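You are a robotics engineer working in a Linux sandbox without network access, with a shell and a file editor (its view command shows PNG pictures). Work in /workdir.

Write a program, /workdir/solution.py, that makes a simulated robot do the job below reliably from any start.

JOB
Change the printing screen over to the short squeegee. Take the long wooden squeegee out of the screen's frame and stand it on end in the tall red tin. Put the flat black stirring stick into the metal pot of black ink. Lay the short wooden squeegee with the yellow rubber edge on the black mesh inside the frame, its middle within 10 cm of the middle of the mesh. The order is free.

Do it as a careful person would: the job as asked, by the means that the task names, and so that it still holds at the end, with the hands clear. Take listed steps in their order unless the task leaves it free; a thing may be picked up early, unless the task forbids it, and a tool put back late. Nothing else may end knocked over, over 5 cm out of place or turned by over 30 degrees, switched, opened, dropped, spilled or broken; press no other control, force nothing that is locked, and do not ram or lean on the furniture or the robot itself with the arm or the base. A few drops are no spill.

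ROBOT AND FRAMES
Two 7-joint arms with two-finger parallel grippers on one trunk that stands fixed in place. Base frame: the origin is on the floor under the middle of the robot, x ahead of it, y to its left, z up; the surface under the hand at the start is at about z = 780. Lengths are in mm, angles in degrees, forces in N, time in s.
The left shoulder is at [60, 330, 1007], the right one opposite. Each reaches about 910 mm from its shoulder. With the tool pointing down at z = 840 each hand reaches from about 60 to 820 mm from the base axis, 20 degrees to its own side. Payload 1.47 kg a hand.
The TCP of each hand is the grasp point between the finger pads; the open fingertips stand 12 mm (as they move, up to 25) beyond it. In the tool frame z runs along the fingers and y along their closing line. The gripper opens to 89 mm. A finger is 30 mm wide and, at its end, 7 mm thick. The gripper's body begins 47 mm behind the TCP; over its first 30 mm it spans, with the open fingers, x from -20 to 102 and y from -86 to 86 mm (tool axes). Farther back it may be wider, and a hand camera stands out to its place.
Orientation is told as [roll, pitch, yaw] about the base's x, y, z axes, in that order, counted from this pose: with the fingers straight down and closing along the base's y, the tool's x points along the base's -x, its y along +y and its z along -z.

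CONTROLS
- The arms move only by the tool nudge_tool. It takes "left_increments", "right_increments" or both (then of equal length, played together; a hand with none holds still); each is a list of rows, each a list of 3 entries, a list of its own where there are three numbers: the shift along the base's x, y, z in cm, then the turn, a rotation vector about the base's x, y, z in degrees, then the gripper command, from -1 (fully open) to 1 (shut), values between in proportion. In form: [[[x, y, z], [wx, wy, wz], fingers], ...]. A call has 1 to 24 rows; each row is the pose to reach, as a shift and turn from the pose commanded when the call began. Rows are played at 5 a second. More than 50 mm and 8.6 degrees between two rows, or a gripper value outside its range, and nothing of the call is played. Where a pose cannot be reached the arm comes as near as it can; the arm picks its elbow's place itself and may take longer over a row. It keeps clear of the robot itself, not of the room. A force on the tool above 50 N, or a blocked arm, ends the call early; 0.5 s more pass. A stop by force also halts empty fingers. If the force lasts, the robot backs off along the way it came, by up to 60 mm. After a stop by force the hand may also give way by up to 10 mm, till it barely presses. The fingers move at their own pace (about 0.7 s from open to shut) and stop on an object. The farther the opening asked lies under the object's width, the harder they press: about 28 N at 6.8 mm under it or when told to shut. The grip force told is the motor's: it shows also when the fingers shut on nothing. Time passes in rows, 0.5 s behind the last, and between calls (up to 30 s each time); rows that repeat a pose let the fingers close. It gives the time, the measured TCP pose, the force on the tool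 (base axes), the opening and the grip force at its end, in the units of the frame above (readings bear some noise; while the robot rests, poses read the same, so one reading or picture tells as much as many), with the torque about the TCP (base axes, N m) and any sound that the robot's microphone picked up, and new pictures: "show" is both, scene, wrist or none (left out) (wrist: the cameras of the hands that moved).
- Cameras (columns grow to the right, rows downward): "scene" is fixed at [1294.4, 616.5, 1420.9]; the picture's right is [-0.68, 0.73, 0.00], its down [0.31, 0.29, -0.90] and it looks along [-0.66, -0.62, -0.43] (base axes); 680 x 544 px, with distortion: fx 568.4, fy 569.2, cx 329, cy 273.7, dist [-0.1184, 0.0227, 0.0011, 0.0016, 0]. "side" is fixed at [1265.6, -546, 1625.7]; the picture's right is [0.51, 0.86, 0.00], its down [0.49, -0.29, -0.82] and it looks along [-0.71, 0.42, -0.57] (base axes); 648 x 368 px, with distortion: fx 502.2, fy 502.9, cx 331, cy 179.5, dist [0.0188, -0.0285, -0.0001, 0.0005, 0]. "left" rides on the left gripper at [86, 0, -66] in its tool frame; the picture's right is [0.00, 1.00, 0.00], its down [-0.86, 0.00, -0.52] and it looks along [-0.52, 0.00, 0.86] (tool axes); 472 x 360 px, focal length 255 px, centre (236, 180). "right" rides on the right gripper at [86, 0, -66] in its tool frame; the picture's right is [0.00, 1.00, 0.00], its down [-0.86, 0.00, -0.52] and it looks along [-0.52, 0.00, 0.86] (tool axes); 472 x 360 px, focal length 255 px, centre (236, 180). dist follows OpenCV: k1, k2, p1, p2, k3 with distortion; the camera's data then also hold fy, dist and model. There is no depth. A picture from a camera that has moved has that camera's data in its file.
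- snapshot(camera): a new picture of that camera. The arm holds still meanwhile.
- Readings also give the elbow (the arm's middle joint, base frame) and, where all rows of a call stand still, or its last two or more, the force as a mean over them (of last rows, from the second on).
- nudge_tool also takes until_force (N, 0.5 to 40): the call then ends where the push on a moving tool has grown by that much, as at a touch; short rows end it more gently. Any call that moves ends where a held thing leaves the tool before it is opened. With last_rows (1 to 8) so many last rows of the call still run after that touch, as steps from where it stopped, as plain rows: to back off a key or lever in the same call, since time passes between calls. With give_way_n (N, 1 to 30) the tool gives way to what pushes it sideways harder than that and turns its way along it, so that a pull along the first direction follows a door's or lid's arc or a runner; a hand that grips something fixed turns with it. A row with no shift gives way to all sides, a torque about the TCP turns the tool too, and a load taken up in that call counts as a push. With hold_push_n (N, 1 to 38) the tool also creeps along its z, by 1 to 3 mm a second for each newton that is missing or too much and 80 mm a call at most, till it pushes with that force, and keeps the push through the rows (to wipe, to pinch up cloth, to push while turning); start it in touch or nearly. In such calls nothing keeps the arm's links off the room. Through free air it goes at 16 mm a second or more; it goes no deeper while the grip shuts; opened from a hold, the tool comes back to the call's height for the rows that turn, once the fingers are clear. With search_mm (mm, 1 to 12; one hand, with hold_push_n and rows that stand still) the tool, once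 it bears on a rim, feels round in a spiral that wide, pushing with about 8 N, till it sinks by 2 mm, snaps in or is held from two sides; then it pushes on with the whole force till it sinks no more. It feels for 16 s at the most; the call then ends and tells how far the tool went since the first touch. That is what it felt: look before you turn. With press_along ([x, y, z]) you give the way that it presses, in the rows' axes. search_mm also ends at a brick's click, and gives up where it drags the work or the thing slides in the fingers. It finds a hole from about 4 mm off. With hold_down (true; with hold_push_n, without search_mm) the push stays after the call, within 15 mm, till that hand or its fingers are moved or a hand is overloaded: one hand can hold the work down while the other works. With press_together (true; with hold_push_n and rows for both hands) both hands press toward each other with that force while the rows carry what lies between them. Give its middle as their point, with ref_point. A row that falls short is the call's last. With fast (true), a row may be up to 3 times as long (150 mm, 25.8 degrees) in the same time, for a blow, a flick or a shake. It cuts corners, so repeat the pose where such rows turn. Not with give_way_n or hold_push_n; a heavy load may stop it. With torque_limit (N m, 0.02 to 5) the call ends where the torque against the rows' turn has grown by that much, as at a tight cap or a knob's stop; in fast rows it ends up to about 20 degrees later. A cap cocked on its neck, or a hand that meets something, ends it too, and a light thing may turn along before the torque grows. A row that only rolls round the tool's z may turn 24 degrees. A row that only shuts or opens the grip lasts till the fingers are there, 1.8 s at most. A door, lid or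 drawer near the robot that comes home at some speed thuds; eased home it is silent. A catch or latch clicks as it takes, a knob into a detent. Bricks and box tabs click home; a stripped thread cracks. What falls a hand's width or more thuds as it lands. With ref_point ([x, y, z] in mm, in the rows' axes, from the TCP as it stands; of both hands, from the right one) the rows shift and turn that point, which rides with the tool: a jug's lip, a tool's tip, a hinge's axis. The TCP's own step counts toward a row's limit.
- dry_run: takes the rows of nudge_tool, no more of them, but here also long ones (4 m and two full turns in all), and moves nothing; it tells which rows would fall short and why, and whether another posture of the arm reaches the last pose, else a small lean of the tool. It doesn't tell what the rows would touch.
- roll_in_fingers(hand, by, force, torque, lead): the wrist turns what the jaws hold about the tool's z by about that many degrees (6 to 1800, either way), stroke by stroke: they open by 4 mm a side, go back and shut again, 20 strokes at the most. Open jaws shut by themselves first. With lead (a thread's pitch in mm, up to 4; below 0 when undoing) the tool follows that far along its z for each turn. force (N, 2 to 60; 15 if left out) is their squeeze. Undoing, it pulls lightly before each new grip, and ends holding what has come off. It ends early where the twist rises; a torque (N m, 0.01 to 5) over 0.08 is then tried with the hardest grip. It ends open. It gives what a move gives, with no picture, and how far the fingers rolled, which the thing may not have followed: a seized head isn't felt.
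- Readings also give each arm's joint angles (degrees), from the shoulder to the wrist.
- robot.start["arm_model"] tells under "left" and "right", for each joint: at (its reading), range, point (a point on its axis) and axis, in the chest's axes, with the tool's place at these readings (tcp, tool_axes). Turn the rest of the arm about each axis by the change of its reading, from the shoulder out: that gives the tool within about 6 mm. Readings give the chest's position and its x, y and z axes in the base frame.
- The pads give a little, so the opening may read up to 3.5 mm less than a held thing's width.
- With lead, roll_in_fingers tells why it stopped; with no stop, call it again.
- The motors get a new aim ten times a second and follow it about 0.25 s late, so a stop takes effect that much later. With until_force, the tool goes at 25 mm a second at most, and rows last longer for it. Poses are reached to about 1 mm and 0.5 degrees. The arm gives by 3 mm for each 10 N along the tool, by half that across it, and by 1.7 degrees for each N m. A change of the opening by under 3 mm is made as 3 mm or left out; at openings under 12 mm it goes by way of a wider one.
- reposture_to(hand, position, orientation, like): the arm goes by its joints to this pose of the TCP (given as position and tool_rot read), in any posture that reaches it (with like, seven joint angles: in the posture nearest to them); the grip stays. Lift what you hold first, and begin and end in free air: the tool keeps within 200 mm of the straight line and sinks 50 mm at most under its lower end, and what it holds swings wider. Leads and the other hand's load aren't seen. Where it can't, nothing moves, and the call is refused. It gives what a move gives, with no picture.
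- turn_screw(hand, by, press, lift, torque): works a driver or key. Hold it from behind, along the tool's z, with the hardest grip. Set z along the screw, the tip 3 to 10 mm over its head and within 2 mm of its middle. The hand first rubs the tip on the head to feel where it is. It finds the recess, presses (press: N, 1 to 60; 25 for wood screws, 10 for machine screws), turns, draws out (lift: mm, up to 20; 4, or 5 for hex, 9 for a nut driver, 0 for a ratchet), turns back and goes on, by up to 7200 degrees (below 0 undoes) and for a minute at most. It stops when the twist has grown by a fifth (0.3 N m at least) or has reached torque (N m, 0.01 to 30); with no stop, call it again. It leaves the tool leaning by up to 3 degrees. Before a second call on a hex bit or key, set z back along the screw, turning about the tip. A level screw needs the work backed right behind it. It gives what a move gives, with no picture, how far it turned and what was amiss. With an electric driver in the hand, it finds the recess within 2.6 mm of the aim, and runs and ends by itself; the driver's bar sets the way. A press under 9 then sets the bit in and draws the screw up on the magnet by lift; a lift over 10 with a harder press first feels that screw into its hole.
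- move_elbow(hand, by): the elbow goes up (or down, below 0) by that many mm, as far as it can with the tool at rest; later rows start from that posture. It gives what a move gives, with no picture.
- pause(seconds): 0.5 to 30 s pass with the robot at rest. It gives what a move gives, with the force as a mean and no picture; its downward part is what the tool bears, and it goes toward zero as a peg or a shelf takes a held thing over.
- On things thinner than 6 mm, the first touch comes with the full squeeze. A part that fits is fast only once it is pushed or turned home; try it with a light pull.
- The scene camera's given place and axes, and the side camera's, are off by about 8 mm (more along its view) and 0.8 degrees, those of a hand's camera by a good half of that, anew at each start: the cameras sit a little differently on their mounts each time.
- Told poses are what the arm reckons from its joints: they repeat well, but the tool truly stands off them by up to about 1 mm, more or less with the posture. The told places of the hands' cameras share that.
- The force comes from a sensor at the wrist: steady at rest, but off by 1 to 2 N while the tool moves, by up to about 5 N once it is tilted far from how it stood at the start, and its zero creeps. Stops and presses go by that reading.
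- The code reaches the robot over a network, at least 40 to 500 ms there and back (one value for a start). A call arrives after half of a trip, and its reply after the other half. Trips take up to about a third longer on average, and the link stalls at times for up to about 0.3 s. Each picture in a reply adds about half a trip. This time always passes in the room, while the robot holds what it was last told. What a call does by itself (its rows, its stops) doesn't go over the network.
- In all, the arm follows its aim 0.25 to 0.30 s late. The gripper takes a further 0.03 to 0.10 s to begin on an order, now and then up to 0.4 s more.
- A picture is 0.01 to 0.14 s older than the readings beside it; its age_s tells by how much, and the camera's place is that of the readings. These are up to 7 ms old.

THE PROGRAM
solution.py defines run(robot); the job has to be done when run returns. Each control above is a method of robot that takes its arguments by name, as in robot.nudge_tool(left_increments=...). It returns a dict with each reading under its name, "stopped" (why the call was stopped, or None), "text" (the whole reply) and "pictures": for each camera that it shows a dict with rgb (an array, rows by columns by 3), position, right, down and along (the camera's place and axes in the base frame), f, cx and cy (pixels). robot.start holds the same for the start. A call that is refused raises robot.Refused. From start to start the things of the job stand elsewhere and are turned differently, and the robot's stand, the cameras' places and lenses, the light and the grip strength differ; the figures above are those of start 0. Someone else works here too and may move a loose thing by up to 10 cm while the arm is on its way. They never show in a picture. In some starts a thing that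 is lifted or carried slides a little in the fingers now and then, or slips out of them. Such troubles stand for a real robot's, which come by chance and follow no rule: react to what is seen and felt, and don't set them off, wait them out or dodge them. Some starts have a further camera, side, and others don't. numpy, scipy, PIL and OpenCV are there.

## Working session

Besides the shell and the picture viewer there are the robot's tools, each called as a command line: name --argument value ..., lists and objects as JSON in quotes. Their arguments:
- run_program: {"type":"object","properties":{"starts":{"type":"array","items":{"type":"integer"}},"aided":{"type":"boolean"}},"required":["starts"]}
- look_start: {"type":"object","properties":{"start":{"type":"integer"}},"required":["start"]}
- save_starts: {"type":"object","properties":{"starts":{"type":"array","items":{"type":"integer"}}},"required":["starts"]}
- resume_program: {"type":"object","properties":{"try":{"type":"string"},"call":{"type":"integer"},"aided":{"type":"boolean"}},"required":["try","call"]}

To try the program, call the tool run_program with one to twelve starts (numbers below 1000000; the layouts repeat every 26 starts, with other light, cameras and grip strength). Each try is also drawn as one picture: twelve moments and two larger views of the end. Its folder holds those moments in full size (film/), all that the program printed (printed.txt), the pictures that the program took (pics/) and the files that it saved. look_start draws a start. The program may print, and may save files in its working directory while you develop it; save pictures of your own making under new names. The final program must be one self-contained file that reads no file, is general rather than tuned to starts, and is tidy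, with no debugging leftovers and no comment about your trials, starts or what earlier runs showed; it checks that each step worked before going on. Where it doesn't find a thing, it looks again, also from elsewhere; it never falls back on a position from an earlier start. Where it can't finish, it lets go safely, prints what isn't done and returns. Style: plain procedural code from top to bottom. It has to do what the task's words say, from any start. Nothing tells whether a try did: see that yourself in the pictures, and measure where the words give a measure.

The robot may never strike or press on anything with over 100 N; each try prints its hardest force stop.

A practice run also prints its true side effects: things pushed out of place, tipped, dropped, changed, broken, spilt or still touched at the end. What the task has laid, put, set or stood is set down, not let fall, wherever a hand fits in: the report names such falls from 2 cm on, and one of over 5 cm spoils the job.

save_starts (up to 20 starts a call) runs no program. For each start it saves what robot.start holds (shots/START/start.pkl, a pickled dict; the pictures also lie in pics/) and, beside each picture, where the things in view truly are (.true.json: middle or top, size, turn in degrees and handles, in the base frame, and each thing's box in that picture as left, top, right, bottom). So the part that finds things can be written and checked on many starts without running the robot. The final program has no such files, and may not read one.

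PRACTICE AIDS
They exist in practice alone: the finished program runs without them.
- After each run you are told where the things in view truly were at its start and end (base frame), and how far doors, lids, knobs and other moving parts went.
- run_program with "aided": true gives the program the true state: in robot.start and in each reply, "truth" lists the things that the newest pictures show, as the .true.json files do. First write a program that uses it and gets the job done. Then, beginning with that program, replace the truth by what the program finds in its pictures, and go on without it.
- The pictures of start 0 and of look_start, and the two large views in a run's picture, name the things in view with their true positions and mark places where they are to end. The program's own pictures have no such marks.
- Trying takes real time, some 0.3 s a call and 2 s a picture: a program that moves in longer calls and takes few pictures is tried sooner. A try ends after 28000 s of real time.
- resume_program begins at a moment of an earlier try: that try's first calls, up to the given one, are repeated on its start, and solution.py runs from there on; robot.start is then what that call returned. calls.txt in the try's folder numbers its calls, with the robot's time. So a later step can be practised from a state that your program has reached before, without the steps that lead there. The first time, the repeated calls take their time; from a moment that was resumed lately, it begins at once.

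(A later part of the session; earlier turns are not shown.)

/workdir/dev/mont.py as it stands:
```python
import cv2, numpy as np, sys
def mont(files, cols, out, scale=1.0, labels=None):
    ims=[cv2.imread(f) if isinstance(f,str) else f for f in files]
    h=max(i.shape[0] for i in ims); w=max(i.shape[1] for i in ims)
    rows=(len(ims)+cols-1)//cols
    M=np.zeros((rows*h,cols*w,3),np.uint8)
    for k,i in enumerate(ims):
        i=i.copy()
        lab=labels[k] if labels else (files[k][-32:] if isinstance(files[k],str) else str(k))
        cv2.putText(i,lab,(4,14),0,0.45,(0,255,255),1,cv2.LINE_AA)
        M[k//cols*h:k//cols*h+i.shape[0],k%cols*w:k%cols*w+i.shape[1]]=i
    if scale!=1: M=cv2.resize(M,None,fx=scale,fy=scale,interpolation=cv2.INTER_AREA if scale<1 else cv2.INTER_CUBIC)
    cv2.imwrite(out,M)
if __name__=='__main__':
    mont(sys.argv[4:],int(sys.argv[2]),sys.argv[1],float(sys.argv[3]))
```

```bash
cd /workdir && cat parts/30_see.py parts/40_find.py
```

```text
# ---------------------------------------------------------------- pictures

def camera_pose(view, mount=None):
    """Place and axes (right, down, along) of a picture's camera, with the hand's calibration."""
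    mount = arms[view["hand"]]["mount"] if mount is None else mount
    return (view["position"] + view["axes"] @ mount[:3],
            view["axes"] @ Rotation.from_rotvec(mount[3:], degrees=True).as_matrix())


def project(view, points):
    """Column, row and depth of points in a picture."""
    position, axes = camera_pose(view)
    local = (points - position) @ axes
    depth = np.maximum(local[..., 2], 1e-3)
    return local[..., :2] / depth[..., None] * view["f"] + view["centre"], depth


def take_view(robot, hand):
    return make_view(hand, robot.snapshot(camera=hand)["pictures"][hand])


def make_view(hand, picture):
    """A picture with its camera's data, and the spheres of the arms and of their loads as they stood."""
    bodies, loads = [], []
    for h in HANDS:
        centres, radii = arm_spheres(h, joint_angles(h), now[h + "_grip_width"], arms[h]["load"])
        spheres, count = np.column_stack([centres[0], radii]), len(radii) - len(arms[h]["load"])
        bodies.append(spheres[9:51] if h == hand else spheres[:count])
        loads.append(spheres[count:])
    axes = np.column_stack([picture[key] for key in ("right", "down", "along")])
    return {"hand": hand, "rgb": picture["rgb"], "log": np.log(picture["rgb"].astype(np.float32) + 25),
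            "position": np.array(picture["position"], float), "axes": Rotation.from_matrix(axes).as_matrix(),
            "f": picture["f"], "centre": np.array([picture["cx"], picture["cy"]], float) - 0.5,
            "bodies": np.vstack(bodies), "loads": np.vstack(loads)}


def depth_of_robot(view, with_loads=True):
    """For each pixel, how far away the robot is there."""
    spheres = np.vstack([view["bodies"], view["loads"]]) if with_loads else view["bodies"]
    pixels, depths = project(view, spheres[:, :3])
    image = np.full(view["rgb"].shape[:2], 1e5, np.float32)
    for k in np.argsort(-depths):
        if depths[k] > spheres[k, 3] + 10:
            radius = int(view["f"] * (spheres[k, 3] + 4) / depths[k])
            cv2.circle(image, pixels[k].astype(int).tolist(), radius, float(depths[k]), -1)
    return image


def ray_meetings(views, matches, mounts):
    """For matched pixels (picture, picture, pixel, pixel): how far their rays miss, in pixels, and where they meet."""
    poses = [camera_pose(view, mounts[HANDS.index(view["hand"])]) for view in views]
    origins, rays = [], []
    for index, pixels in ((matches[:, 0].astype(int), matches[:, 2:4]), (matches[:, 1].astype(int), matches[:, 4:6])):
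        centre, f = (np.array([view[key] for view in views])[index] for key in ("centre", "f"))
        ray = np.einsum("nij,nj->ni", np.array([a for _, a in poses])[index], np.column_stack([pixels - centre, f]))
        origins.append(np.array([p for p, _ in poses])[index])
        rays.append(ray / np.linalg.norm(ray, axis=1, keepdims=True))
    normal, base = np.cross(*rays), origins[1] - origins[0]
    sine = np.linalg.norm(normal, axis=1) + 1e-6
    reach = [np.sum(np.cross(base, ray) * normal, 1) / sine ** 2 for ray in rays[::-1]]
    miss = np.sum(base * normal, 1) / sine / np.hypot(*reach) * f
    return miss, origins[0] + reach[0][:, None] * rays[0], sine


def calibrate(views):
    """Find how the cameras sit on the hands, and the table's height, from marks seen in several pictures."""
    sift, marks, matches = cv2.SIFT_create(1500, contrastThreshold=0.02, enable_precise_upscale=True), [], []
    for view in views:
        grey = cv2.normalize(view["log"].mean(2), None, 0, 255, cv2.NORM_MINMAX).astype(np.uint8)
        marks.append(sift.detectAndCompute(grey, (depth_of_robot(view) > 1e4).astype(np.uint8)))
    for i, (points_i, looks_i) in enumerate(marks):
        for j, (points_j, looks_j) in enumerate(marks[:i]):
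            if min(len(points_i), len(points_j)) > 1:
                matches += [(i, j, *points_i[a.queryIdx].pt, *points_j[a.trainIdx].pt)
                            for a, b in cv2.BFMatcher().knnMatch(looks_i, looks_j, k=2) if a.distance < 0.8 * b.distance]
    matches, mounts = np.array(matches).reshape(-1, 6), np.zeros(12)
    for limit in (9.0, 1.5):
        miss, points, sine = ray_meetings(views, matches, mounts.reshape(2, 6))
        matches = matches[(abs(miss) < limit) & (sine > 0.1) & (abs(points[:, 2] - table["z"] - 30) < 120)]
        if len(matches) < 100:
            raise Setback("the cameras could not be calibrated")
        mounts = least_squares(lambda m: np.append(ray_meetings(views, matches, m.reshape(2, 6))[0],
                                                   0.3 * m / np.tile([5, 5, 5, 0.5, 0.5, 0.5], 2)),
                               mounts, loss="cauchy", f_scale=limit / 4).x
    for hand, mount in zip(HANDS, mounts.reshape(2, 6)):
        arms[hand]["mount"] = mount
    heights = ray_meetings(views, matches, mounts.reshape(2, 6))[1][:, 2]
    levels = table["z"] + np.arange(-40, 40)
    level = levels[np.argmax((abs(heights - levels[:, None]) < 2).sum(1))]
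    table["z"] = float(np.median(heights[abs(heights - level) < 3]))


def sample(view, points, robot_depth):
    """The picture's log colours at these points (rows by columns by 3), and which of them it shows."""
    pixels, depths = project(view, points)
    pixels = np.clip(pixels, -10, 1e4).astype(np.float32)
    shown = cv2.remap(robot_depth, pixels, None, cv2.INTER_NEAREST, borderValue=0) > depths
    return cv2.remap(view["log"], pixels, None, cv2.INTER_LINEAR, borderMode=cv2.BORDER_REPLICATE), shown


def top_view(views, xs, ys, z):
    """The log colours that the pictures agree on at this height (NaN where none shows the place)."""
    points = np.stack(np.broadcast_arrays(xs[:, None], ys, z), -1)
    layers = []
    for view in views:
        colours, shown = sample(view, points, depth_of_robot(view))
        if shown.any():
            layers.append(np.where(shown[..., None], colours, np.nan))
    if not layers:
        return np.full(points.shape, np.nan, np.float32)
    for _ in range(2):
        ranked = np.sort(layers, 0)
        count = np.isfinite(ranked).sum(0, keepdims=True)
        image = sum(np.take_along_axis(ranked, k, 0)[0] for k in (np.maximum(count - 1, 0) // 2, count // 2)) / 2
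        layers = [layer - np.nanmean(np.clip(layer - image, -0.4, 0.4), (0, 1)) for layer in layers]
    return image

# ---------------------------------------------------------------- shapes
#
# A shape is a list of probes on a thing's edges, in its own frame: u along it, v across it (toward a squeegee's
# blade), w through it.  A probe compares the log colours just inside and just outside the edge.

# How much a step in red, green and blue, and a step of any kind, speak for an edge.
WOOD = (2.0, 0.3, -1.7, 0.25)
YELLOW = (0.9, 0.7, -1.2, 0.0)
BRIGHT = (0.6, 0.6, 0.6, 0.0)
DARK = (-0.5, -0.5, -0.5, 0.0)
RED = (2.0, -1.0, -1.0, 0.0)
LIGHT_RED = (1.5, 0.5, 0.5, 0.0)
BLUE_BLACK = (-5.0, 0.0, 5.0, 0.4)
ANY = (0.0, 0.0, 0.0, 1.2)

# An outline shows the thing's side wall too, a border lies on its face, a rim is a thin line on its face.
OUTLINE, BORDER, RIM = 0, 1, 2

# For each thing: after how much of a turn it looks the same, the step of the search, the least rating to be believed.
LOOKS = {"frame": (180, 3, 0.3), "long": (360, 5, 0.5), "short": (360, 8, 0.45), "stick": (360, 5, 0.56),
         "tin": (90, 10, 0.4), "pot": (360, 360, 0.42)}
STANDING_RATING = {"long": 0.52, "stick": 0.56}
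HELD_RATING = 0.4


def edge(corners, count, half_thickness, contrast, weight, kind=OUTLINE):
    """Probes along a line that has the inside on its left."""
    corners = np.array(corners, float)
    sides = np.diff(corners, axis=0)
    lengths = np.linalg.norm(sides, axis=1)
    stations = (np.arange(count) + 0.5) / count * lengths.sum()
    k = np.searchsorted(np.cumsum(lengths), stations)
    along = sides[k] / lengths[k, None]
    points = corners[k + 1] - along * (np.cumsum(lengths)[k] - stations)[:, None]
    rest = np.tile([half_thickness, kind, weight / count, *contrast], (count, 1))
    return np.column_stack([points, along[:, 1], -along[:, 0], rest])


def rounded_square(half_u, half_v, rounding):
    corners = [np.array([su * (half_u - rounding), sv * (half_v - rounding)]) + rounding * heading(start + a)[:2]
               for su, sv, start in ((1, 1, 0), (-1, 1, 90), (-1, -1, 180), (1, -1, 270)) for a in range(5, 90, 10)]
    return corners + corners[:1]


def shape_of(name, aloft=False):
    """The probes of a thing; one that is aloft may have anything behind it."""
    if name == "frame":
        u, v = FRAME_LENGTH / 2, FRAME_WIDTH / 2
        edges = [edge(rounded_square(u, v, 2), 60, FRAME_HEIGHT / 2, BRIGHT, 1),
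                 edge(rounded_square(u - FRAME_BAR, v - FRAME_BAR, 2)[::-1], 60, FRAME_HEIGHT / 2 - 4, BRIGHT, 2)]
    elif name == "tin":
        wall, rim = (rounded_square(TIN_SIDE / 2 - d, TIN_SIDE / 2 - d, TIN_CORNER) for d in (0, 2))
        edges = [edge(wall, 48, TIN_HEIGHT / 2 - 2, RED, 2), edge(rim[::-1], 48, TIN_HEIGHT / 2, LIGHT_RED, 1, RIM)]
    elif name == "pot":
        rim, mouth = (rounded_square(*[POT_RADIUS - d] * 3) for d in (0.7, 2.5))
        edges = [edge(rim, 36, POT_HEIGHT / 2, BRIGHT, 1, RIM), edge(rim[::-1], 36, POT_HEIGHT / 2, BRIGHT, 1.5, RIM),
                 edge(mouth, 36, POT_HEIGHT / 2, DARK, 1, BORDER)]
    elif name == "stick":
        side = np.array([(-100, -9), (42, -9), (92, -14), (100, -14)]) - [0, 0.5 * aloft]
        edges = [edge(side, 30, 1.5, BLUE_BLACK, 3), edge(side[::-1] * [1, -1], 30, 1.5, BLUE_BLACK, 3),
                 edge([(100, -11), (100, 11)], 5, 2, BLUE_BLACK, 1), edge([(-100, 7), (-100, -7)], 4, 2.5, BLUE_BLACK, 1)]
    else:
        u, count = LENGTH[name] / 2, int(LENGTH[name] / 10)
        edges = [edge([(-u, -41.3), (u, -41.3)], count, 5, WOOD, 2), edge([(u, 7), (-u, 7)], count, 8, WOOD, 2, BORDER),
                 edge([(u, -35), (u, -21)], 4, 11, WOOD, 0.5), edge([(u, -13), (u, 6)], 4, 7.5, WOOD, 0.5),
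                 edge([(-u, -21), (-u, -35)], 4, 11, WOOD, 0.5), edge([(-u, 6), (-u, -13)], 4, 7.5, WOOD, 0.5)]
        if name == "short":
            edges += [edge([(u - 3, 22), (u - 3, 41), (3 - u, 41), (3 - u, 22)], 24, 3, YELLOW, 3),
                      edge([(4 - u, 18.3), (u - 4, 18.3)], 14, 7.5, YELLOW, 2, BORDER)]
        else:
            edges += [edge([(u - 4, 40.5), (4 - u, 40.5)], count, 3, ANY, 1),
                      edge([(u, 18.7), (-u, 18.7)], count, 8, ANY, 0.6, BORDER)]
    probes = np.vstack(edges)
    probes[:, 6] /= probes[:, 6].sum()
    if aloft:
        outline = probes[:, 5] == OUTLINE
        probes[outline, 7:] = 0.4 * probes[outline, 7:] + 0.55 * np.array(ANY)
    return probes


def probe_points(probes, gap):
    """Where the inner and the outer colour are read (u, v), about `gap` from the edge."""
    inner = probes[:, :2] - np.where(probes[:, 5] == RIM, 0, gap)[:, None] * probes[:, 2:4]
    return inner, inner + 2 * np.reshape(gap, (-1, 1)) * probes[:, 2:4]


def response(steps, probes):
    """How much these steps in red, green and blue look like the probes' edges, from -1 to 1."""
    return np.tanh(sum(step * probes[..., 7 + c] + abs(step) * probes[..., 10] for c, step in enumerate(steps)))


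def lying_pose(name, place):
    """Middle and axes of a thing that rests at this x, y and heading."""
    height, roll = {"long": (10, -6), "short": (10, -6), "stick": (3.5, 0), "tin": (TIN_HEIGHT / 2, 0),
                    "pot": (POT_HEIGHT / 2, 0), "frame": (FRAME_HEIGHT / 2, 0)}[name]
    floor = table["z"] if name == "frame" else floor_under(place)
    return np.array([place[0], place[1], floor + height]), turn(UP, place[2]) @ turn([1, 0, 0], roll)


def pose_place(pose):
    return np.array([pose[0][0], pose[0][1], np.degrees(np.arctan2(pose[1][1, 0], pose[1][0, 0]))])


# ---------------------------------------------------------------- finding things

def rate_poses(probes, views, robot_depths, middles, axes, tolerance):
    """How well the pictures show the shape at each of these poses, and how much of it they show at the first."""
    total, weights, seen = np.zeros(len(middles)), 1e-9, np.zeros(len(probes), bool)
    for view, robot_depth in zip(views, robot_depths):
        camera = (camera_pose(view)[0] - middles[0]) @ axes[0]
        walled = (probes[:, 5] == OUTLINE) & (np.sum((camera[:2] - probes[:, :2]) * probes[:, 2:4], 1) > 0)
        w = probes[:, 4] * np.sign(camera[2]) * np.where(walled, -1, 1)
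        sight = np.column_stack([probes[:, :2], w]) - camera
        distance = np.linalg.norm(sight, axis=1)
        squint = np.sqrt(np.maximum(1 - (np.sum(sight[:, :2] * probes[:, 2:4], 1) / distance) ** 2, 0.05))
        gap = np.maximum(tolerance, 1.1 * distance / view["f"] / squint)
        local = np.vstack([np.column_stack([points, w]) for points in probe_points(probes, gap)])
        colours, shown = sample(view, middles[:, None] + local @ axes.transpose(0, 2, 1), robot_depth)
        shown = shown[0].reshape(2, -1).all(0)
        weight = shown * probes[:, 6] * abs(camera[2] - w) / distance ** 2
        total += response(np.moveaxis(colours[:, :len(probes)] - colours[:, len(probes):], 2, 0), probes) @ weight
        weights, seen = weights + weight.sum(), seen | shown
    return total / weights, probes[seen, 6].sum()


def fit(probes, views, pose, spans, pivot=None):
    """The best pose near this one, and its rating.

    The spans tell how far the pose may be off along and about u, v and w.  A thing that has a pivot is held or
    leans, and may turn about that point; any other keeps its way of resting on the table.
    """
    robot_depths, chance = [depth_of_robot(view, pivot is None) for view in views], np.random.default_rng(0)
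    frame = (pose[0], turn(UP, pose_place(pose)[2])) if pivot is None else (pivot, pose[1])
    middle, axes = pose_in(frame, pose)
    offset = np.zeros(6)
    for k in range(10):
        spread = np.array(spans) * 0.66 ** k
        count = 40 * np.count_nonzero(spans) if k < 9 else 0
        offsets = offset + np.vstack([np.zeros(6), chance.normal(size=(count, 6)) * spread])
        turns = frame[1] @ Rotation.from_rotvec(offsets[:, 3:], degrees=True).as_matrix()
        middles = frame[0] + offsets[:, :3] @ frame[1].T + turns @ middle
        ratings, seen = rate_poses(probes, views, robot_depths, middles, turns @ axes,
                                   min(0.7 * spread[:3].max(), 5) if count else 2.0)
        offset = offsets[np.argsort(-ratings)[:4]].mean(0)
    return (middles[0], turns[0] @ axes), ratings[0] * min(1, seen / probes[:, 6].sum() / 0.4)


def search(name, views, middle, reach, angles):
    """The likeliest places (x, y, heading) of a resting thing, from a top view of the table round this middle."""
    probes, cell = shape_of(name)[::2].astype(np.float32), {"frame": 6.0, "long": 4.0}.get(name, 2.5)
    stride, margin = 1 if name == "pot" else 2, int(np.hypot(*probes[:, :2].T).max() / cell) + 6
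    half = (np.array(reach) / cell).astype(int)
    xs, ys = (m + cell * np.arange(-h - margin, h + margin + 1) for m, h in zip(middle, half))
    image = top_view(views, xs, ys, lying_pose(name, [*middle[:2], 0])[0][2] + np.mean(probes[:, 4]))
    image, ratings = np.ascontiguousarray(np.moveaxis(image, 2, 0)), []
    for angle in angles:
        inner, outer = (np.rint(points @ turn(UP, angle)[:2, :2].T / cell).astype(int) + margin
                        for points in probe_points(probes, 1.6 * cell))
        total = 0
        for probe, *ends in zip(probes, inner, outer):
            a, b = (image[:, i:i + 2 * half[0] + 1:stride, j:j + 2 * half[1] + 1:stride] for i, j in ends)
            total += probe[6] * np.nan_to_num(response(a - b, probe), copy=False)
        ratings.append(total)
    xs, ys = xs[margin:-margin:stride], ys[margin:-margin:stride]
    best, which, places = np.max(ratings, 0), np.argmax(ratings, 0), []
    if name == "stick":
        # In and beside the frame there are dark strips and streaks of paint that look like it.
        beyond = (np.stack(np.broadcast_arrays(xs[:, None], ys, 0), -1) - place_of("frame")) @ away_from_robot()
        best[beyond > 30 - FRAME_LENGTH / 2] = -1
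    for _ in range(4):
        i, j = np.unravel_index(best.argmax(), best.shape)
        places.append(np.array([xs[i], ys[j], angles[which[i, j]]]))
        cv2.circle(best, (int(j), int(i)), int(25 / cell / stride), -1, -1)
    return places


def locate(name, views, middle, reach):
    """Look for a resting thing in these pictures and note its place; tells whether it is there."""
    symmetry, step, least = LOOKS[name]
    places = search(name, views, middle, reach, np.arange(0, symmetry, step) - 90)
    if name == "stick":
        places += [place + [0, 0, 180] for place in places[:2]]
    places += [world[name]] if name in world else []
    spans = (4, 4, 0, 0, 0, 0 if name == "pot" else step / 2)
    poses, ratings = zip(*[fit(shape_of(name), views, lying_pose(name, place), spans) for place in places])
    best = np.argmax(np.add(ratings, [0] * (len(places) - 1) + [0.04 * (name in world)]))
    if ratings[best] < least:
        return False
    place = pose_place(poses[best])
    if name in world:
        place[2] -= symmetry * np.round((place[2] - world[name][2]) / symmetry)
    world[name] = place
    return True


def check_place(name, views):
    """Find a thing again near its noted place; gives how far its ends are from where they were."""
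    before = world[name]
    if not locate(name, views, before[:2], (120, 120)):
        raise Setback("the %s is not where it was" % TITLE[name])
    change = world[name] - before
    return np.hypot(*change[:2]) + np.radians(abs(change[2])) * LENGTH.get(name, 100 * (name == "tin")) / 2


def upper_part(name, pose, height):
    """The probes of a thing at this pose that stand above this height."""
    probes = shape_of(name, aloft=True)
    return probes[pose[0][2] + probes[:, :2] @ pose[1][2, :2] > table["z"] + height]


def stands_in(name, vessel, views):
    """Whether the pictures show the thing sticking out of the tin or the pot."""
    slants, foot, height = ((-12, 0, 12), 2.0, TIN_HEIGHT) if vessel == "tin" else ((46,), 0.85, POT_HEIGHT)
    robot_depths, guesses = [depth_of_robot(view) for view in views], []
    for angle in range(0, 360, 10):
        for slant in slants:
            for end in (90,) if name == "long" else (90, -90):
                axes = turn(UP, angle) @ turn([0, 1, 0], slant - end)
                pivot = place_of(vessel, 5) - foot * slant * heading(angle)
                pose = pivot + np.sign(end) * axes[:, 0] * LENGTH[name] / 2, axes
                probes = upper_part(name, pose, height + 8)
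                rating, seen = rate_poses(probes, views, robot_depths, pose[0][None], axes[None], 6)
                guesses.append((rating[0] * seen / probes[:, 6].sum(), probes, pose, pivot))
    guesses.sort(key=lambda guess: -guess[0])
    ratings = [fit(probes, views, pose, (4, 6, 6, 6, 3, 3), pivot)[1] for _, probes, pose, pivot in guesses[:5]]
    return max(ratings) > STANDING_RATING[name]
```

```bash
cd /workdir && cat parts/50_look.py parts/60_jobs.py parts/70_run.py
```

```text
# ---------------------------------------------------------------- looking about

def other_hand(hand):
    return HANDS[hand == "left"]


def look_pose(target, angle, slant, distance):
    """Tool pose whose camera sees the target from this far, looking `slant` off the vertical toward the heading."""
    axes = tool_axes(angle, slant + CAMERA_TILT)
    sight = heading(angle) * np.sin(np.radians(slant)) - UP * np.cos(np.radians(slant))
    return target - distance * sight - axes @ CAMERA_PLACE, axes


def look_at(robot, hand, target, choices):
    """Aim the hand's camera at the target from the easiest of these choices (heading, slant, distance, cost)."""
    poses = [look_pose(target, *choice[:3]) for choice in choices]
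    other = other_hand(hand)
    centres, radii = arm_spheres(other, [joint_angles(other), *arms[other]["planned"]], WIDE_OPEN, np.zeros((0, 4)))
    costs = []
    for pose, choice in zip(poses, choices):
        sight = np.linspace(target, pose_from(pose, (CAMERA_PLACE, np.eye(3)))[0], 12)[:, None, None]
        free = (np.linalg.norm(centres - sight, axis=3) - radii).min()
        costs.append(choice[3] + 0.6 * max(60 - free, 0))
    go_to_best(robot, hand, poses, np.array(costs))


def survey(robot):
    """Pictures of the whole work place from every free hand."""
    views = []
    for hand in HANDS:
        if arms[hand]["held"]:
            continue
        make_room(robot, hand)
        side = np.sign(arms[hand]["points"][0][1])
        for x, y, angle, slant, distance in SURVEY:
            try:
                look_at(robot, hand, np.array([x, side * y, table["z"]]),
                        [(side * (angle + off), slant, distance, abs(off) / 4) for off in (0, -20, 20)])
            except Setback:
                continue
            views.append(take_view(robot, hand))
    return views


def make_room(robot, hand):
    """Get the other hand out of the way, unless it holds something."""
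    if not arms[other_hand(hand)]["held"]:
        park(robot, other_hand(hand))


def look_round(robot, target):
    """Two pictures of this spot from different sides, by the nearer free hand."""
    hand = min(HANDS, key=lambda h: np.linalg.norm(arms[h]["points"][0] - target) + 1e4 * bool(arms[h]["held"]))
    make_room(robot, hand)
    outward, views = target - arms[hand]["points"][0], []
    for side in (-1, 1):
        angle = np.degrees(np.arctan2(outward[1], outward[0])) + 35 * side
        try:
            look_at(robot, hand, target, [(angle + off, slant, distance, abs(off) / 3 + abs(slant - 15) / 2)
                                          for off in (-30, 0, 30) for slant in (0, 15, 30, 45)
                                          for distance in (430, 520)])
        except Setback:
            continue
        views.append(take_view(robot, hand))
    return views


def find(robot, name):
    """Look for a thing round its last place and then all over the table; tells whether it was found."""
    if name in world and locate(name, look_round(robot, place_of(name, 20)), world[name][:2], (280, 280)):
        return True
    return locate(name, survey(robot), *WORK_PLACE)


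def watch(robot, hand, vessel, angle):
    """Put the free hand where its camera sees the vessel and the flat of what this hand holds over it."""
    rim = place_of(vessel, {"tin": TIN_HEIGHT, "pot": POT_HEIGHT}[vessel])
    look_at(robot, other_hand(hand), rim + 30 * UP,
            [(a, slant, distance, 8 * abs(np.cos(np.radians(2 * (a - angle)))) + abs(slant - 40) / 2 + distance / 15)
             for a in range(0, 360, 15) for slant in (25, 40, 55) for distance in (380, 470, 560)])

# ---------------------------------------------------------------- taking and holding

def grasp_pose(name, flip, along, lean):
    """The fingertips just off the floor, across the thing, `along` from its middle toward the camera's side."""
    angle = world[name][2] + 180 * flip
    axes = tool_axes(angle, lean)
    tips = place_of(name) + along * heading(angle)
    tips[2] = floor_under(tips) + 1.5 + 15 * abs(np.sin(np.radians(lean)))
    return tips - tip_reach(WIDTH[name]) * axes[:, 2], axes


def opening_for(name):
    return min(WIDE_OPEN, WIDTH[name] + 15)


def set_hold(hand, name, hold):
    """Note that the hand holds this thing at this pose in the tool frame."""
    radius = THICKNESS[name] / 2 + 4
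    spheres = [[*(hold[0] + hold[1] @ [u, v, 0]), radius]
               for u in np.linspace(-1, 1, 9) * (LENGTH[name] - radius) / 2
               for v in np.array([-1, 0, 1]) * (WIDTH[name] - radius) / 2]
    arms[hand].update(held=name, hold=hold, load=np.array(spheres), opening=WIDTH[name])


def far_end(hand):
    """The held thing's end that is farther from the hand, in the tool frame, and its angle from z toward x."""
    middle, axes = arms[hand]["hold"]
    direction = axes[:, 0] * np.sign(axes[:, 0] @ (middle + [20, 0, 20]))
    return middle + direction * LENGTH[arms[hand]["held"]] / 2, np.degrees(np.arctan2(direction[0], direction[2]))


def pose_for_end(hand, point, angle, slant):
    """Tool pose that has the held thing's far end at this point, pointing down and by `slant` toward the heading."""
    end, bend = far_end(hand)
    axes = tool_axes(angle, slant - bend)
    return point - axes @ end, axes


def end_height(hand):
    position, axes = measured_pose(hand)
    return (position + axes @ far_end(hand)[0])[2] - table["z"]


def check_grip(hand):
    if now[hand + "_grip_width"] < 2.5:
        raise Setback("the %s has slipped out of the hand" % TITLE[arms[hand]["held"]])


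def check_hold(hand, views, swings=(0,)):
    """See how the thing lies in the fingers, turned by about one of these angles; gives how far its end has moved."""
    check_grip(hand)
    name, tool, before = arms[hand]["held"], measured_pose(hand), far_end(hand)[0]
    pads = np.array([0, 0, tip_reach(WIDTH[name]) - 8])
    guesses = [pose_from(tool, pose_from((pads, turn([0, 1, 0], swing)), pose_in((pads, np.eye(3)), arms[hand]["hold"])))
               for swing in swings]
    pose, rating = max((fit(shape_of(name, aloft=True), views, guess, (9, 1, 4, 2, 6, 1.5), tool[0] + tool[1] @ pads)
                        for guess in guesses), key=lambda found: found[1])
    if rating > HELD_RATING:
        set_hold(hand, name, pose_in(tool, pose))
    elif name == "long":
        raise Setback("it can't be seen how the %s hangs" % TITLE[name])
    return np.linalg.norm(far_end(hand)[0] - before)


def carry(robot, hand, poses, step=25.0):
    stopped = glide(robot, hand, poses, step)
    check_grip(hand)
    if stopped:
        raise Setback("the hand with the %s was stopped" % TITLE[arms[hand]["held"]])


def choose_grasp(name, options, lift):
    """The easiest of these grasps (flip, along, lean, cost) for either hand, and the posture above it."""
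    best = (np.inf, None, None, None)
    poses = [grasp_pose(name, *option[:3]) for option in options]
    routes = [[raised(pose, h) for h in (150, 80, 30, 0)] + lift(pose, option) for pose, option in zip(poses, options)]
    for hand in HANDS:
        path, cost = rate_routes(hand, routes, opening_for(name), but=[name])
        cost += 0.15 * max(np.linalg.norm((place_of(TARGET[name]) - arms[hand]["points"][0])[:2]) - 450, 0)
        cost += [option[3] + sum(10 * (miss[:3] == (name, hand, option[0])) * (1 + (miss[4] == option[2]))
                                 for miss in missed) for option in options]
        if cost.min() < best[0]:
            best = (cost.min(), hand, options[cost.argmin()], path[cost.argmin(), 0])
    if best[1] is None:
        raise Setback("there is no room to grasp the %s" % TITLE[name])
    return best[1:]


def close_on(robot, hand, name, pose):
    """Feel down to the floor on both sides of the thing and shut the fingers; tells whether they hold it."""
    closing = (tip_reach(WIDTH[name]) - tip_reach(opening_for(name))) * -pose[1][2, 2]
    touched = glide(robot, hand, [raised(pose, -closing - 7)], step=4, until_force=3)
    off = measured_pose(hand)[0] - raised(pose, -1.5 - closing)[0]
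    if off[2] > 4 or np.hypot(*off[:2]) > 4:
        return False
    glide(robot, hand, [raised(pose, off[2] * touched)])
    set_hold(hand, name, pose_in(pose, lying_pose(name, world[name])))
    nudge(robot, hand, [arms[hand]["aim"]] * 4)
    return abs(now[hand + "_grip_width"] - WIDTH[name]) < (9 if name == "stick" else 4)


def take(robot, name, options, lift):
    """Grip the thing where it lies and lift it; gives the hand."""
    for hand in HANDS:
        park(robot, hand)
    hand, option, above = choose_grasp(name, options, lift)
    set_fingers(robot, hand, opening_for(name))
    travel(robot, hand, above)
    for height, limit in ((150, 15), (70, 8), (32, 4)):
        if glide(robot, hand, [raised(grasp_pose(name, *option[:3]), height)]):
            missed.append((name, hand, *option))
            raise Setback("the hand did not get to the %s" % TITLE[name])
        if check_place(name, [take_view(robot, hand)]) > limit:
            raise Setback("the %s has moved" % TITLE[name])
    pose = grasp_pose(name, *option[:3])
    if not close_on(robot, hand, name, pose):
        missed.append((name, hand, *option))
        set_fingers(robot, hand, opening_for(name))
        raise Setback("the fingers did not get hold of the %s" % TITLE[name])
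    del world[name]
    route = lift(arms[hand]["aim"], option)
    arms[hand]["way_back"] = route[::-1] + [arms[hand]["aim"]]
    carry(robot, hand, route, step=12)
    return hand


def holder_of(name):
    return next((hand for hand in HANDS if arms[hand]["held"] == name), None)


def withdraw(robot, hand, opening, back):
    """Let go, and draw the fingers off the thing along their length."""
    set_fingers(robot, hand, opening)
    position, axes = arms[hand]["aim"]
    glide(robot, hand, [(position - back * axes[:, 2], axes)], step=10)
    shift(robot, hand, 60 * UP)


# ---------------------------------------------------------------- the three jobs

def straight_lift(pose, option):
    return [raised(pose, 120)]


def swinging_lift(pose, option):
    """The grip goes up round the long squeegee's far end, so that it turns in the jaws and comes to hang."""
    radius = LENGTH["long"] / 2 - option[1]
    toward = np.cross(UP, pose[1][:, 1])
    arc = [(pose[0] + radius * (0.8 * (1 - np.cos(a)) * toward + np.sin(a) * UP), pose[1])
           for a in np.radians([15, 30, 45, 60])]
    return arc + [(arc[-1][0] + 45 * UP - 40 * toward, pose[1])]


def tin_route(hand, corner):
    """Upright and across the tin's corners, down to its floor."""
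    return [pose_for_end(hand, place_of("tin", height), world["tin"][2] + corner, 0)
            for height in (TIN_HEIGHT + 35, 110, 4)]


def pot_route(hand, angle):
    """Into the pot nearly upright, then leaning from the far wall to the near rim."""
    steps = [(5, POT_HEIGHT + 30, 15), (5, POT_HEIGHT - 20, 15), (20, 20, 22), (33, 6, 38)]
    return [pose_for_end(hand, place_of("pot", height) + out * heading(angle), angle, slant)
            for out, height, slant in steps]


def put_in(robot, hand, route_for, choices, opening, back):
    """Lower what the hand holds into its vessel, under the other hand's camera, and let go once it bears."""
    name, arm = arms[hand]["held"], arms[hand]
    vessel = TARGET[name]
    make_room(robot, hand)
    routes = [route_for(hand, choice) for choice in choices]
    leaving = [[(p - back * a[:, 2] + h * UP, a) for h in (0, 60)] for p, a in (route[-1] for route in routes)]
    path, cost = rate_routes(hand, [a + b for a, b in zip(routes, leaving)], opening)
    k = np.argmin(cost + 0.03 * abs(path[:, 0] - joint_angles(hand)).sum(1))
    if not np.isfinite(cost[k]):
        raise Setback("the hand can't reach into the %s" % TITLE[vessel])
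    travel(robot, hand, path[k, 0])
    check_grip(hand)
    arm["planned"] = list(path[k, 1:])
    facing = np.cross(UP, routes[k][0][1][:, 1])
    watch(robot, hand, vessel, np.degrees(np.arctan2(facing[1], facing[0])))
    arm["planned"] = []
    for _ in range(4):
        views = [take_view(robot, h) for h in (hand, other_hand(hand))]
        slid, moved = check_hold(hand, views, (-12, 0, 12)), check_place(vessel, views)
        if moved > 30:
            raise Setback("the %s has moved" % TITLE[vessel])
        route = route_for(hand, choices[k])
        carry(robot, hand, route[:1])
        if max(slid, moved) < 7:
            break
    else:
        raise Setback("the %s does not keep still over the %s" % (TITLE[name], TITLE[vessel]))
    touched = glide(robot, hand, route[1:] + [raised(route[-1], -20)], step=4, until_force=2.5)
    check_grip(hand)
    if not touched or end_height(hand) > 25 or not still_there(robot, hand, vessel):
        carry(robot, hand, [pose for pose in route if pose[0][2] > arm["aim"][0][2]][::-1], step=10)
        raise Setback("the %s did not come to stand in the %s" % (TITLE[name], TITLE[vessel]))
    withdraw(robot, hand, opening, back)
    world[name + " in " + vessel] = world[vessel]
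    if not stands_in(name, vessel, [take_view(robot, h) for h in HANDS]):
        raise Setback("the %s can't be seen in the %s" % (TITLE[name], TITLE[vessel]))


def still_there(robot, hand, vessel):
    try:
        return check_place(vessel, [take_view(robot, other_hand(hand))]) < 20
    except Setback:
        return False


def stand_long_squeegee(robot):
    hand, swings = holder_of("long"), range(-24, 25, 12)
    if not hand:
        options = [(flip, 33 - LENGTH["long"] / 2 + 15 * np.cos(np.radians(lean)), lean, abs(lean - 42) / 3)
                   for flip in (0, 1) for lean in (30, 36, 42)]
        hand, swings = take(robot, "long", options, swinging_lift), range(-96, 1, 12)
    check_hold(hand, [take_view(robot, hand)], swings)
    put_in(robot, hand, tin_route, (45, 135, 225, 315), WIDE_OPEN, 75)


def put_stick_in_pot(robot):
    options = [(flip, along, lean, 40 * flip + abs(along + 60) / 3 + abs(lean - 40) / 3)
               for flip in (0, 1) for along in (-75, -60, -45) for lean in (0, 10, 20, 30, 40)]
    hand = holder_of("stick") or take(robot, "stick", options, straight_lift)
    check_hold(hand, [take_view(robot, hand)])
    put_in(robot, hand, pot_route, range(0, 360, 15), WIDTH["stick"] + 25, 60)


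def lay_short_squeegee(robot):
    options = [(flip, along, lean, abs(along) / 3 + abs(lean - 30) / 3)
               for flip in (0, 1) for along in (-20, 0, 20) for lean in (0, 15, 30, 40)]
    hand = holder_of("short") or take(robot, "short", options, straight_lift)
    check_hold(hand, [take_view(robot, hand)])
    middle = place_of("frame", MESH_HEIGHT + 10)
    inward = (arms[hand]["points"][0] - middle) * [1, 1, 0]
    inward /= np.linalg.norm(inward)
    choices = [(off, angle) for off in (0, 20, 40, 60) for angle in range(0, 360, 15)]
    ends = [(middle + off * inward + heading(angle) * LENGTH["short"] / 2, angle, 90) for off, angle in choices]
    path, cost = rate_routes(hand, [[raised(pose_for_end(hand, *end), h) for h in (120, 60, 8)] for end in ends],
                             WIDTH["short"], arms[hand]["load"])
    k = np.argmin(cost + [off / 3 for off, _ in choices] + 0.03 * abs(path[:, 0] - joint_angles(hand)).sum(1))
    if not np.isfinite(cost[k]):
        raise Setback("the hand can't reach the middle of the mesh")
    travel(robot, hand, path[k, 0])
    check_hold(hand, [take_view(robot, hand)])
    lying = pose_for_end(hand, *ends[k])
    carry(robot, hand, [raised(lying, 30)])
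    touched = glide(robot, hand, [raised(lying, -15)], step=4, until_force=4)
    check_grip(hand)
    if not touched or end_height(hand) > MESH_HEIGHT + 25:
        raise Setback("the short squeegee did not come to lie on the mesh")
    world["short"] = pose_place(pose_from(measured_pose(hand), arms[hand]["hold"]))
    set_fingers(robot, hand, WIDE_OPEN)
    shift(robot, hand, 30 * UP, step=8)
    shift(robot, hand, 100 * UP)
    check_place("short", [take_view(robot, hand)])
    if not short_lies_right():
        raise Setback("the short squeegee lies too far from the middle of the mesh")


def short_lies_right():
    return "short" in world and np.hypot(*(world["short"] - world["frame"])[:2]) < 85


JOBS = {"long": stand_long_squeegee, "short": lay_short_squeegee, "stick": put_stick_in_pot}

# ---------------------------------------------------------------- the whole task

def find_everything(robot):
    """Calibrate the cameras and find the things; those that the first pictures don't show are looked for again."""
    views = survey(robot)
    calibrate(views)
    if not locate("frame", views, *WORK_PLACE):
        raise Setback("the screen can't be found")
    for name in ("long", "short", "stick", "tin", "pot"):
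        if not locate(name, views, *WORK_PLACE):
            find(robot, name)


def back_off(robot):
    """After a setback: note what has slipped out, and bring the hands up from the work."""
    for hand in HANDS:
        arm = arms[hand]
        arm["planned"] = []
        nudge(robot, hand, [arm["aim"]])
        if arm["held"] and now[hand + "_grip_width"] < 2.5:
            world[arm["held"]] = pose_place(pose_from(measured_pose(hand), arm["hold"]))
            arm.update(held=None, load=np.zeros((0, 4)), opening=5.0)
        lowest = end_height(hand) if arm["held"] else arm["aim"][0][2] - table["z"]
        if lowest < 140:
            shift(robot, hand, (140 - lowest) * UP, step=12)
        if not arm["held"]:
            set_fingers(robot, hand, WIDE_OPEN)


def take_stock(robot, name):
    """Look afresh at a thing and at where it belongs; tells whether it is there already."""
    target = TARGET[name]
    if target != "frame":
        views = look_round(robot, place_of(target, 100)) if target in world else []
        seen = bool(views) and locate(target, views, world[target][:2], (200, 200))
        if seen and not holder_of(name) and stands_in(name, target, views):
            world.pop(name, None)
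            world[name + " in " + target] = world[target]
            return True
        if not seen and not find(robot, target):
            raise Setback("the %s can't be found" % TITLE[target])
    if holder_of(name):
        return False
    if not find(robot, name):
        raise Setback("the %s can't be found" % TITLE[name])
    world.pop(name + " in " + target, None)
    return name == "short" and short_lies_right()


def put_back(robot, hand):
    """Set down what the hand holds where it was taken from."""
    name, way_back = arms[hand]["held"], arms[hand]["way_back"]
    make_room(robot, hand)
    go_to_best(robot, hand, [raised(way_back[0], 20)])
    glide(robot, hand, way_back + [raised(way_back[-1], -3)], step=5, until_force=8)
    world[name] = pose_place(pose_from(measured_pose(hand), arms[hand]["hold"]))
    set_fingers(robot, hand, opening_for(name))
    shift(robot, hand, 130 * UP, step=12)


def attempt(robot, step, *details):
    """Carry out a step; after a setback, say what it was and back off.  Tells whether the step went through."""
    try:
        step(robot, *details)
        return True
    except (Setback, robot.Refused) as setback:
        print("Setback: %s." % setback)
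        back_off(robot)
        return False


def do_job(robot, name, look_first):
    if look_first or name not in world or TARGET[name] not in world:
        if take_stock(robot, name):
            return
    JOBS[name](robot)


def run(robot):
    note(robot.start)
    read_arm_models(robot.start)
    tries = {name: 0 for name in JOBS}
    if any(attempt(robot, find_everything) for _ in range(2)):
        while tries and min(tries.values()) < MOST_TRIES:
            name = min(tries, key=lambda job: (not holder_of(job), tries[job] // 2))
            if attempt(robot, do_job, name, tries[name] > 0):
                del tries[name]
                continue
            tries[name] += 1
            if holder_of(name) and tries[name] % 3 == 0:
                attempt(robot, put_back, holder_of(name))
    for hand in HANDS:
        if arms[hand]["held"]:
            attempt(robot, put_back, hand)
        attempt(robot, park, hand)
    for name in tries:
        print("Not done: the %s is not known to be in the %s." % (TITLE[name], TITLE[TARGET[name]]))
    if not tries:
        print("All three things are in their places.")
```

```bash
cd /workdir && cat dev/spy.py dev/lib.py dev/replay.py && ls runs | tail -20 && ls runs/012_1 | head -20 && nproc
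```

```text
import builtins, pickle, time
np.set_printoptions(suppress=True,precision=1,linewidth=200)
_log=open('log.txt','w')
def log(*a): builtins.print(*a,file=_log,flush=True)
def print(*a): log('PRINT',*a); builtins.print(*a)
TT={"long":"long squeegee","short":"short squeegee","stick":"black ink stirrer","tin":"red tool tin","pot":"black ink pot","frame":"screen mesh"}
T={}; LAST={}; SHOTS=[]; CALLS=[]
class Spy:
    def __init__(s,r): s.r=r; s.Refused=r.Refused; s.start=r.start; s.n=0; s.take(r.start)
    def take(s,rep):
        for t in rep.get('truth',[]): T[t['name']]=t
    def __getattr__(s,k):
        def f(**kw):
            s.n+=1
            try: rep=getattr(s.r,k)(**kw)
            except s.Refused as e: log(s.n,k,'REFUSED',e); raise
            s.take(rep)
            h=kw.get('hand') or ('left' if 'left_increments' in kw else 'right' if 'right_increments' in kw else None)
            if k=='snapshot':
                c=kw['camera']; SHOTS.append(dict(n=s.n,cam=c,pic=rep['pictures'][c],now=dict(now),load={x:arms[x]['load'] for x in HANDS},T={n:T[v] for n,v in TT.items() if v in T})); log(s.n,'snap',c,'#%d'%(len(SHOTS)-1))
            if h and h+'_position' in rep:
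                p=np.array(rep[h+'_position']); R=Rotation.from_euler('xyz',rep[h+'_tool_rot'],degrees=True).as_matrix()@FINGERS_DOWN
                msg=''
                for n,v in TT.items():
                    if v not in T or n=='frame': continue
                    c=np.array(T[v]['centre']); loc=(c-p)@R
                    if n in LAST and np.linalg.norm(c-LAST[n][0])>2.5:
                        msg+=f" |{n} {c} y{T[v]['yaw']} t{T[v]['tilt']} {T[v]['foot_top_z']}"+(f" inhand {loc}"+(' SHIFT' if np.linalg.norm(loc-LAST[n][1])>3 else '') if arms[h]['held']==n else ' MOVED')
                    LAST[n]=(c,loc)
                extra={a:b for a,b in rep.items() if (not a.startswith(HANDS) or a.startswith(('left ','right '))) and a not in('t','stopped','text','truth','pictures','chest position','chest axes') and 'joints allow' not in a+str(b)}
                if extra: msg+=' EXTRA '+str(extra)[:160]
                log(s.n,rep.get('t'),k[:5],h[0],p,np.array(rep[h+'_tool_rot']),'q',np.array(rep[h+'_joint angles']).round().astype(int),'Fz',rep[h+'_wrist_force'][2],'w',rep[h+'_grip_width'],('STOP '+rep['stopped'].replace('the force on the tool changed by as much as was asked','touch').split('; the commanded')[0][:90]) if rep['stopped'] else '',msg)
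            return rep
        return f
def true_place(n):
    t=T.get(TT[n])
    if t is None: return None
    return np.array([t['top'][0],t['top'][1],0]) if n=='frame' else np.array([*t['centre'][:2],t['yaw']])
_fit=fit; FITS=[]
def fit(*a):
    r=_fit(*a); FITS.append(r); return r
def ids(views): return [i for v in views for i,s in enumerate(SHOTS) if s['pic']['rgb'] is v['rgb']]
def state(): return dict(world={k:np.array(v) for k,v in world.items()},held={h:(arms[h]['held'],arms[h].get('hold')) for h in HANDS},now=dict(now),T={n:T[v] for n,v in TT.items() if v in T})
def ratings(): return ' '.join('%.2f'%f[1] for f in FITS)
_locate=locate
def locate(name,views,middle,reach):
    FITS.clear(); CALLS.append(('locate',name,ids(views),(middle,reach),state())); t=time.time()
    r=_locate(name,views,middle,reach); tp=true_place(name); e=''
    if r and tp is not None:
        e=world[name]-tp; s=LOOKS[name][0] if name!='pot' else 1e-9; e[2]=(e[2]+s/2)%s-s/2
    log('LOCATE',name,ids(views)[:3],r,world.get(name),'err',e,ratings(),'%.1fs'%(time.time()-t)); return r
_check_hold=check_hold
def check_hold(hand,views,swings=(0,)):
    FITS.clear(); name=arms[hand]['held']; CALLS.append(('hold',hand,ids(views),swings,state()))
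    try: return _check_hold(hand,views,swings)
    finally:
        p,R=measured_pose(hand); e=''
        if TT[name] in T: e=arms[hand]['hold'][0]-(np.array(T[TT[name]]['centre'])-p)@R
        log('HOLD',name,ids(views),arms[hand]['hold'][0],'end',far_end(hand)[0],'bend %.1f'%far_end(hand)[1],'err',e,ratings())
_stands_in=stands_in
def stands_in(name,vessel,views):
    FITS.clear(); CALLS.append(('stands',name,ids(views),vessel,state())); r=_stands_in(name,vessel,views); log('STANDS',name,ids(views),r,ratings()); return r
_choose=choose_grasp
def choose_grasp(*a):
    r=_choose(*a); log('GRASP',a[0],r[0],np.array(r[1])); return r
_run=run
def run(robot):
    robot=Spy(robot)
    try: _run(robot)
    finally: pickle.dump(dict(shots=SHOTS,start=robot.start,calls=CALLS),open('shots.pkl','wb'))
import pickle,sys,numpy as np,time,json,glob,cv2
sys.path.insert(0,'/workdir/dev')
from mont import mont
np.set_printoptions(suppress=True,precision=1,linewidth=200)
import os
exec(''.join(open(p).read() for p in sorted(glob.glob('/workdir/parts/[1-5]*.py'))))
TT={"long":"long squeegee","short":"short squeegee","stick":"black ink stirrer","tin":"red tool tin","pot":"black ink pot","frame":"screen mesh"}
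def load(run):
    D=pickle.load(open(f'/workdir/runs/{run}/shots.pkl','rb'))
    world.clear(); now.clear(); table['z']=780.
    note(D['start']); read_arm_models(D['start'])
    V=[]
    for s in D['shots']:
        now.update(s['now']); 
        for h in HANDS: arms[h]['load']=s.get('load',{}).get(h,np.zeros((0,4)))
        v=make_view(s['cam'],s['pic']); v['T']=s['T']; v['n']=s['n']; v['now']=s['now']; V.append(v)
    return V
def truth(v,n):
    t=v['T'][n]
    if n=='frame': return np.array([t['top'][0],t['top'][1],0])
    return np.array([*t['centre'][:2],t['yaw']])
RUNS=[f'010_start{k}' for k in (0,1,2,3,4,5,6,7,8,9,10,12)]
def loadc(run):
    V=load(run); f=f'/workdir/runs/{run}/cal.pkl'
    if os.path.exists(f):
        m,z=pickle.load(open(f,'rb')); table['z']=z
        for h in HANDS: arms[h]['mount']=m[h]
    else:
        calibrate(V[:12]); pickle.dump(({h:arms[h]['mount'] for h in HANDS},table['z']),open(f,'wb'))
    return V
def show(M): return np.clip(np.nan_to_num(np.exp(M)-25),0,255).astype(np.uint8)[...,::-1].copy()
exec(open('/workdir/parts/60_jobs.py').read())
def calls(run): return pickle.load(open(f'/workdir/runs/{run}/shots.pkl','rb'))['calls']
def restore(st):
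    world.clear(); world.update({k:v.copy() for k,v in st['world'].items()}); now.update(st['now'])
    for h in HANDS:
        arms[h].update(held=None,load=np.zeros((0,4)))
        if st['held'][h][0]: set_hold(h,*st['held'][h])
def overlay(v,probes,pose,held=True,gain=1.0):
    im=np.clip(v['rgb'][...,::-1]*gain,0,255).astype(np.uint8).copy(); D=depth_of_robot(v,not held)
    cam=(camera_pose(v)[0]-pose[0])@pose[1]
    walled=(probes[:,5]==OUTLINE)&(np.sum((cam[:2]-probes[:,:2])*probes[:,2:4],1)>0)
    w=probes[:,4]*np.sign(cam[2])*np.where(walled,-1,1)
    P=pose[0]+np.column_stack([probes[:,:2],w])@pose[1].T
    px,_=project(v,P)
    for p,q in zip(px,probes):
        r,seen=rate_poses(q[None],[v],[D],pose[0][None],pose[1][None],2.0)
        if seen>0: cv2.circle(im,np.round(p).astype(int).tolist(),1,(0,255,0) if r[0]>0.5 else (0,255,255) if r[0]>0.2 else (0,0,255),-1)
    return im
exec(open('/workdir/dev/lib.py').read())
import collections
kinds=sys.argv[1].split(','); runs=sorted(os.path.basename(p) for g in sys.argv[2].split(',') for p in glob.glob('/workdir/runs/'+g)); verbose=len(sys.argv)>3
_fit=fit; F=[]
def fit(*a):
    r=_fit(*a); F.append(r); return r
S=collections.defaultdict(list)
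for r in runs:
    V=loadc(r)
    for kind,who,idx,arg,st in calls(r):
        name=st['held'][who][0] if kind=='hold' else who
        if kind not in kinds and kind+':'+name not in kinds: continue
        restore(st); F.clear(); vs=[V[i] for i in idx]; t=st['T'].get(name)
        if t is None or not vs: continue
        if kind=='hold':
            try: check_hold(who,vs,arg)
            except Setback: pass
            p,R=measured_pose(who); e=arms[who]['hold'][0]-(np.array(t['centre'])-p)@R
            row=[*e,max(f[1] for f in F),far_end(who)[1]]; key=(kind,name,len(idx))
        elif kind=='locate':
            ok=locate(name,vs,*arg); tp=truth({'T':st['T']},name)
            d=[pose_place(f[0])-tp for f in F]; s=LOOKS[name][0] if name!='pot' else 1e-9
            for x in d: x[2]=(x[2]+s/2)%s-s/2
            near=[np.hypot(*x[:2])<10 and abs(x[2])<20 for x in d]
            e=world.get(name,tp)-tp; e[2]=(e[2]+s/2)%s-s/2
            row=[e[:2]@heading(tp[2])[:2],e[:2]@heading(tp[2]+90)[:2],e[2],max([f[1] for f,n in zip(F,near) if n]+[0]),max([f[1] for f,n in zip(F,near) if not n]+[0])]; key=(kind,name,min(len(idx),3))
        else:
            ok=stands_in(name,arg,vs); tv=st['T'][arg]; inside=np.hypot(*(np.array(t['centre'])-tv['centre'])[:2])<50 and t['foot_top_z'][0]<800
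            row=[max(f[1] for f in F)]; key=(kind,name,bool(inside))
        S[key].append((row,r[4:],idx[0]))
np.set_printoptions(precision=2)
for k in sorted(S):
    A=np.array([x[0] for x in S[k]])
    print(k,len(A),'mean',A.mean(0),'min',A.min(0),'max',A.max(0))
    if verbose:
        for row,r,i in S[k]: print('   ',r,i,np.array(row))
010_start2
010_start3
010_start4
010_start5
010_start6
010_start7
010_start8
010_start9
011_start0
011_start4
012_start1
012_start10
012_start12
012_start2
012_start3
012_start5
012_start6
012_start7
012_start8
012_start9
2ls: cannot access 'runs/012_1': No such file or directory
```

```bash
cd /workdir && python3 dev/replay.py stands '011_*,012_*' v 2>&1 | head -60
```

```text
('stands', 'long', False) 2 mean [0.42] min [0.4] max [0.45]
    start4 52 [0.4]
    start9 15 [0.45]
('stands', 'long', True) 12 mean [0.71] min [0.64] max [0.8]
    start0 19 [0.71]
    start4 63 [0.67]
    start1 21 [0.73]
    start10 19 [0.72]
    start12 19 [0.7]
    start2 19 [0.72]
    start3 21 [0.73]
    start5 19 [0.71]
    start6 21 [0.73]
    start7 21 [0.8]
    start8 19 [0.64]
    start9 26 [0.7]
('stands', 'stick', False) 2 mean [0.51] min [0.5] max [0.52]
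    start4 37 [0.5]
    start8 30 [0.52]
('stands', 'stick', True) 12 mean [0.74] min [0.56] max [0.92]
    start0 36 [0.79]
    start4 50 [0.65]
    start1 38 [0.58]
    start10 36 [0.87]
    start12 34 [0.56]
    start2 36 [0.7]
    start3 36 [0.88]
    start5 34 [0.72]
    start6 43 [0.92]
    start7 36 [0.79]
    start8 43 [0.82]
    start9 43 [0.58]
```

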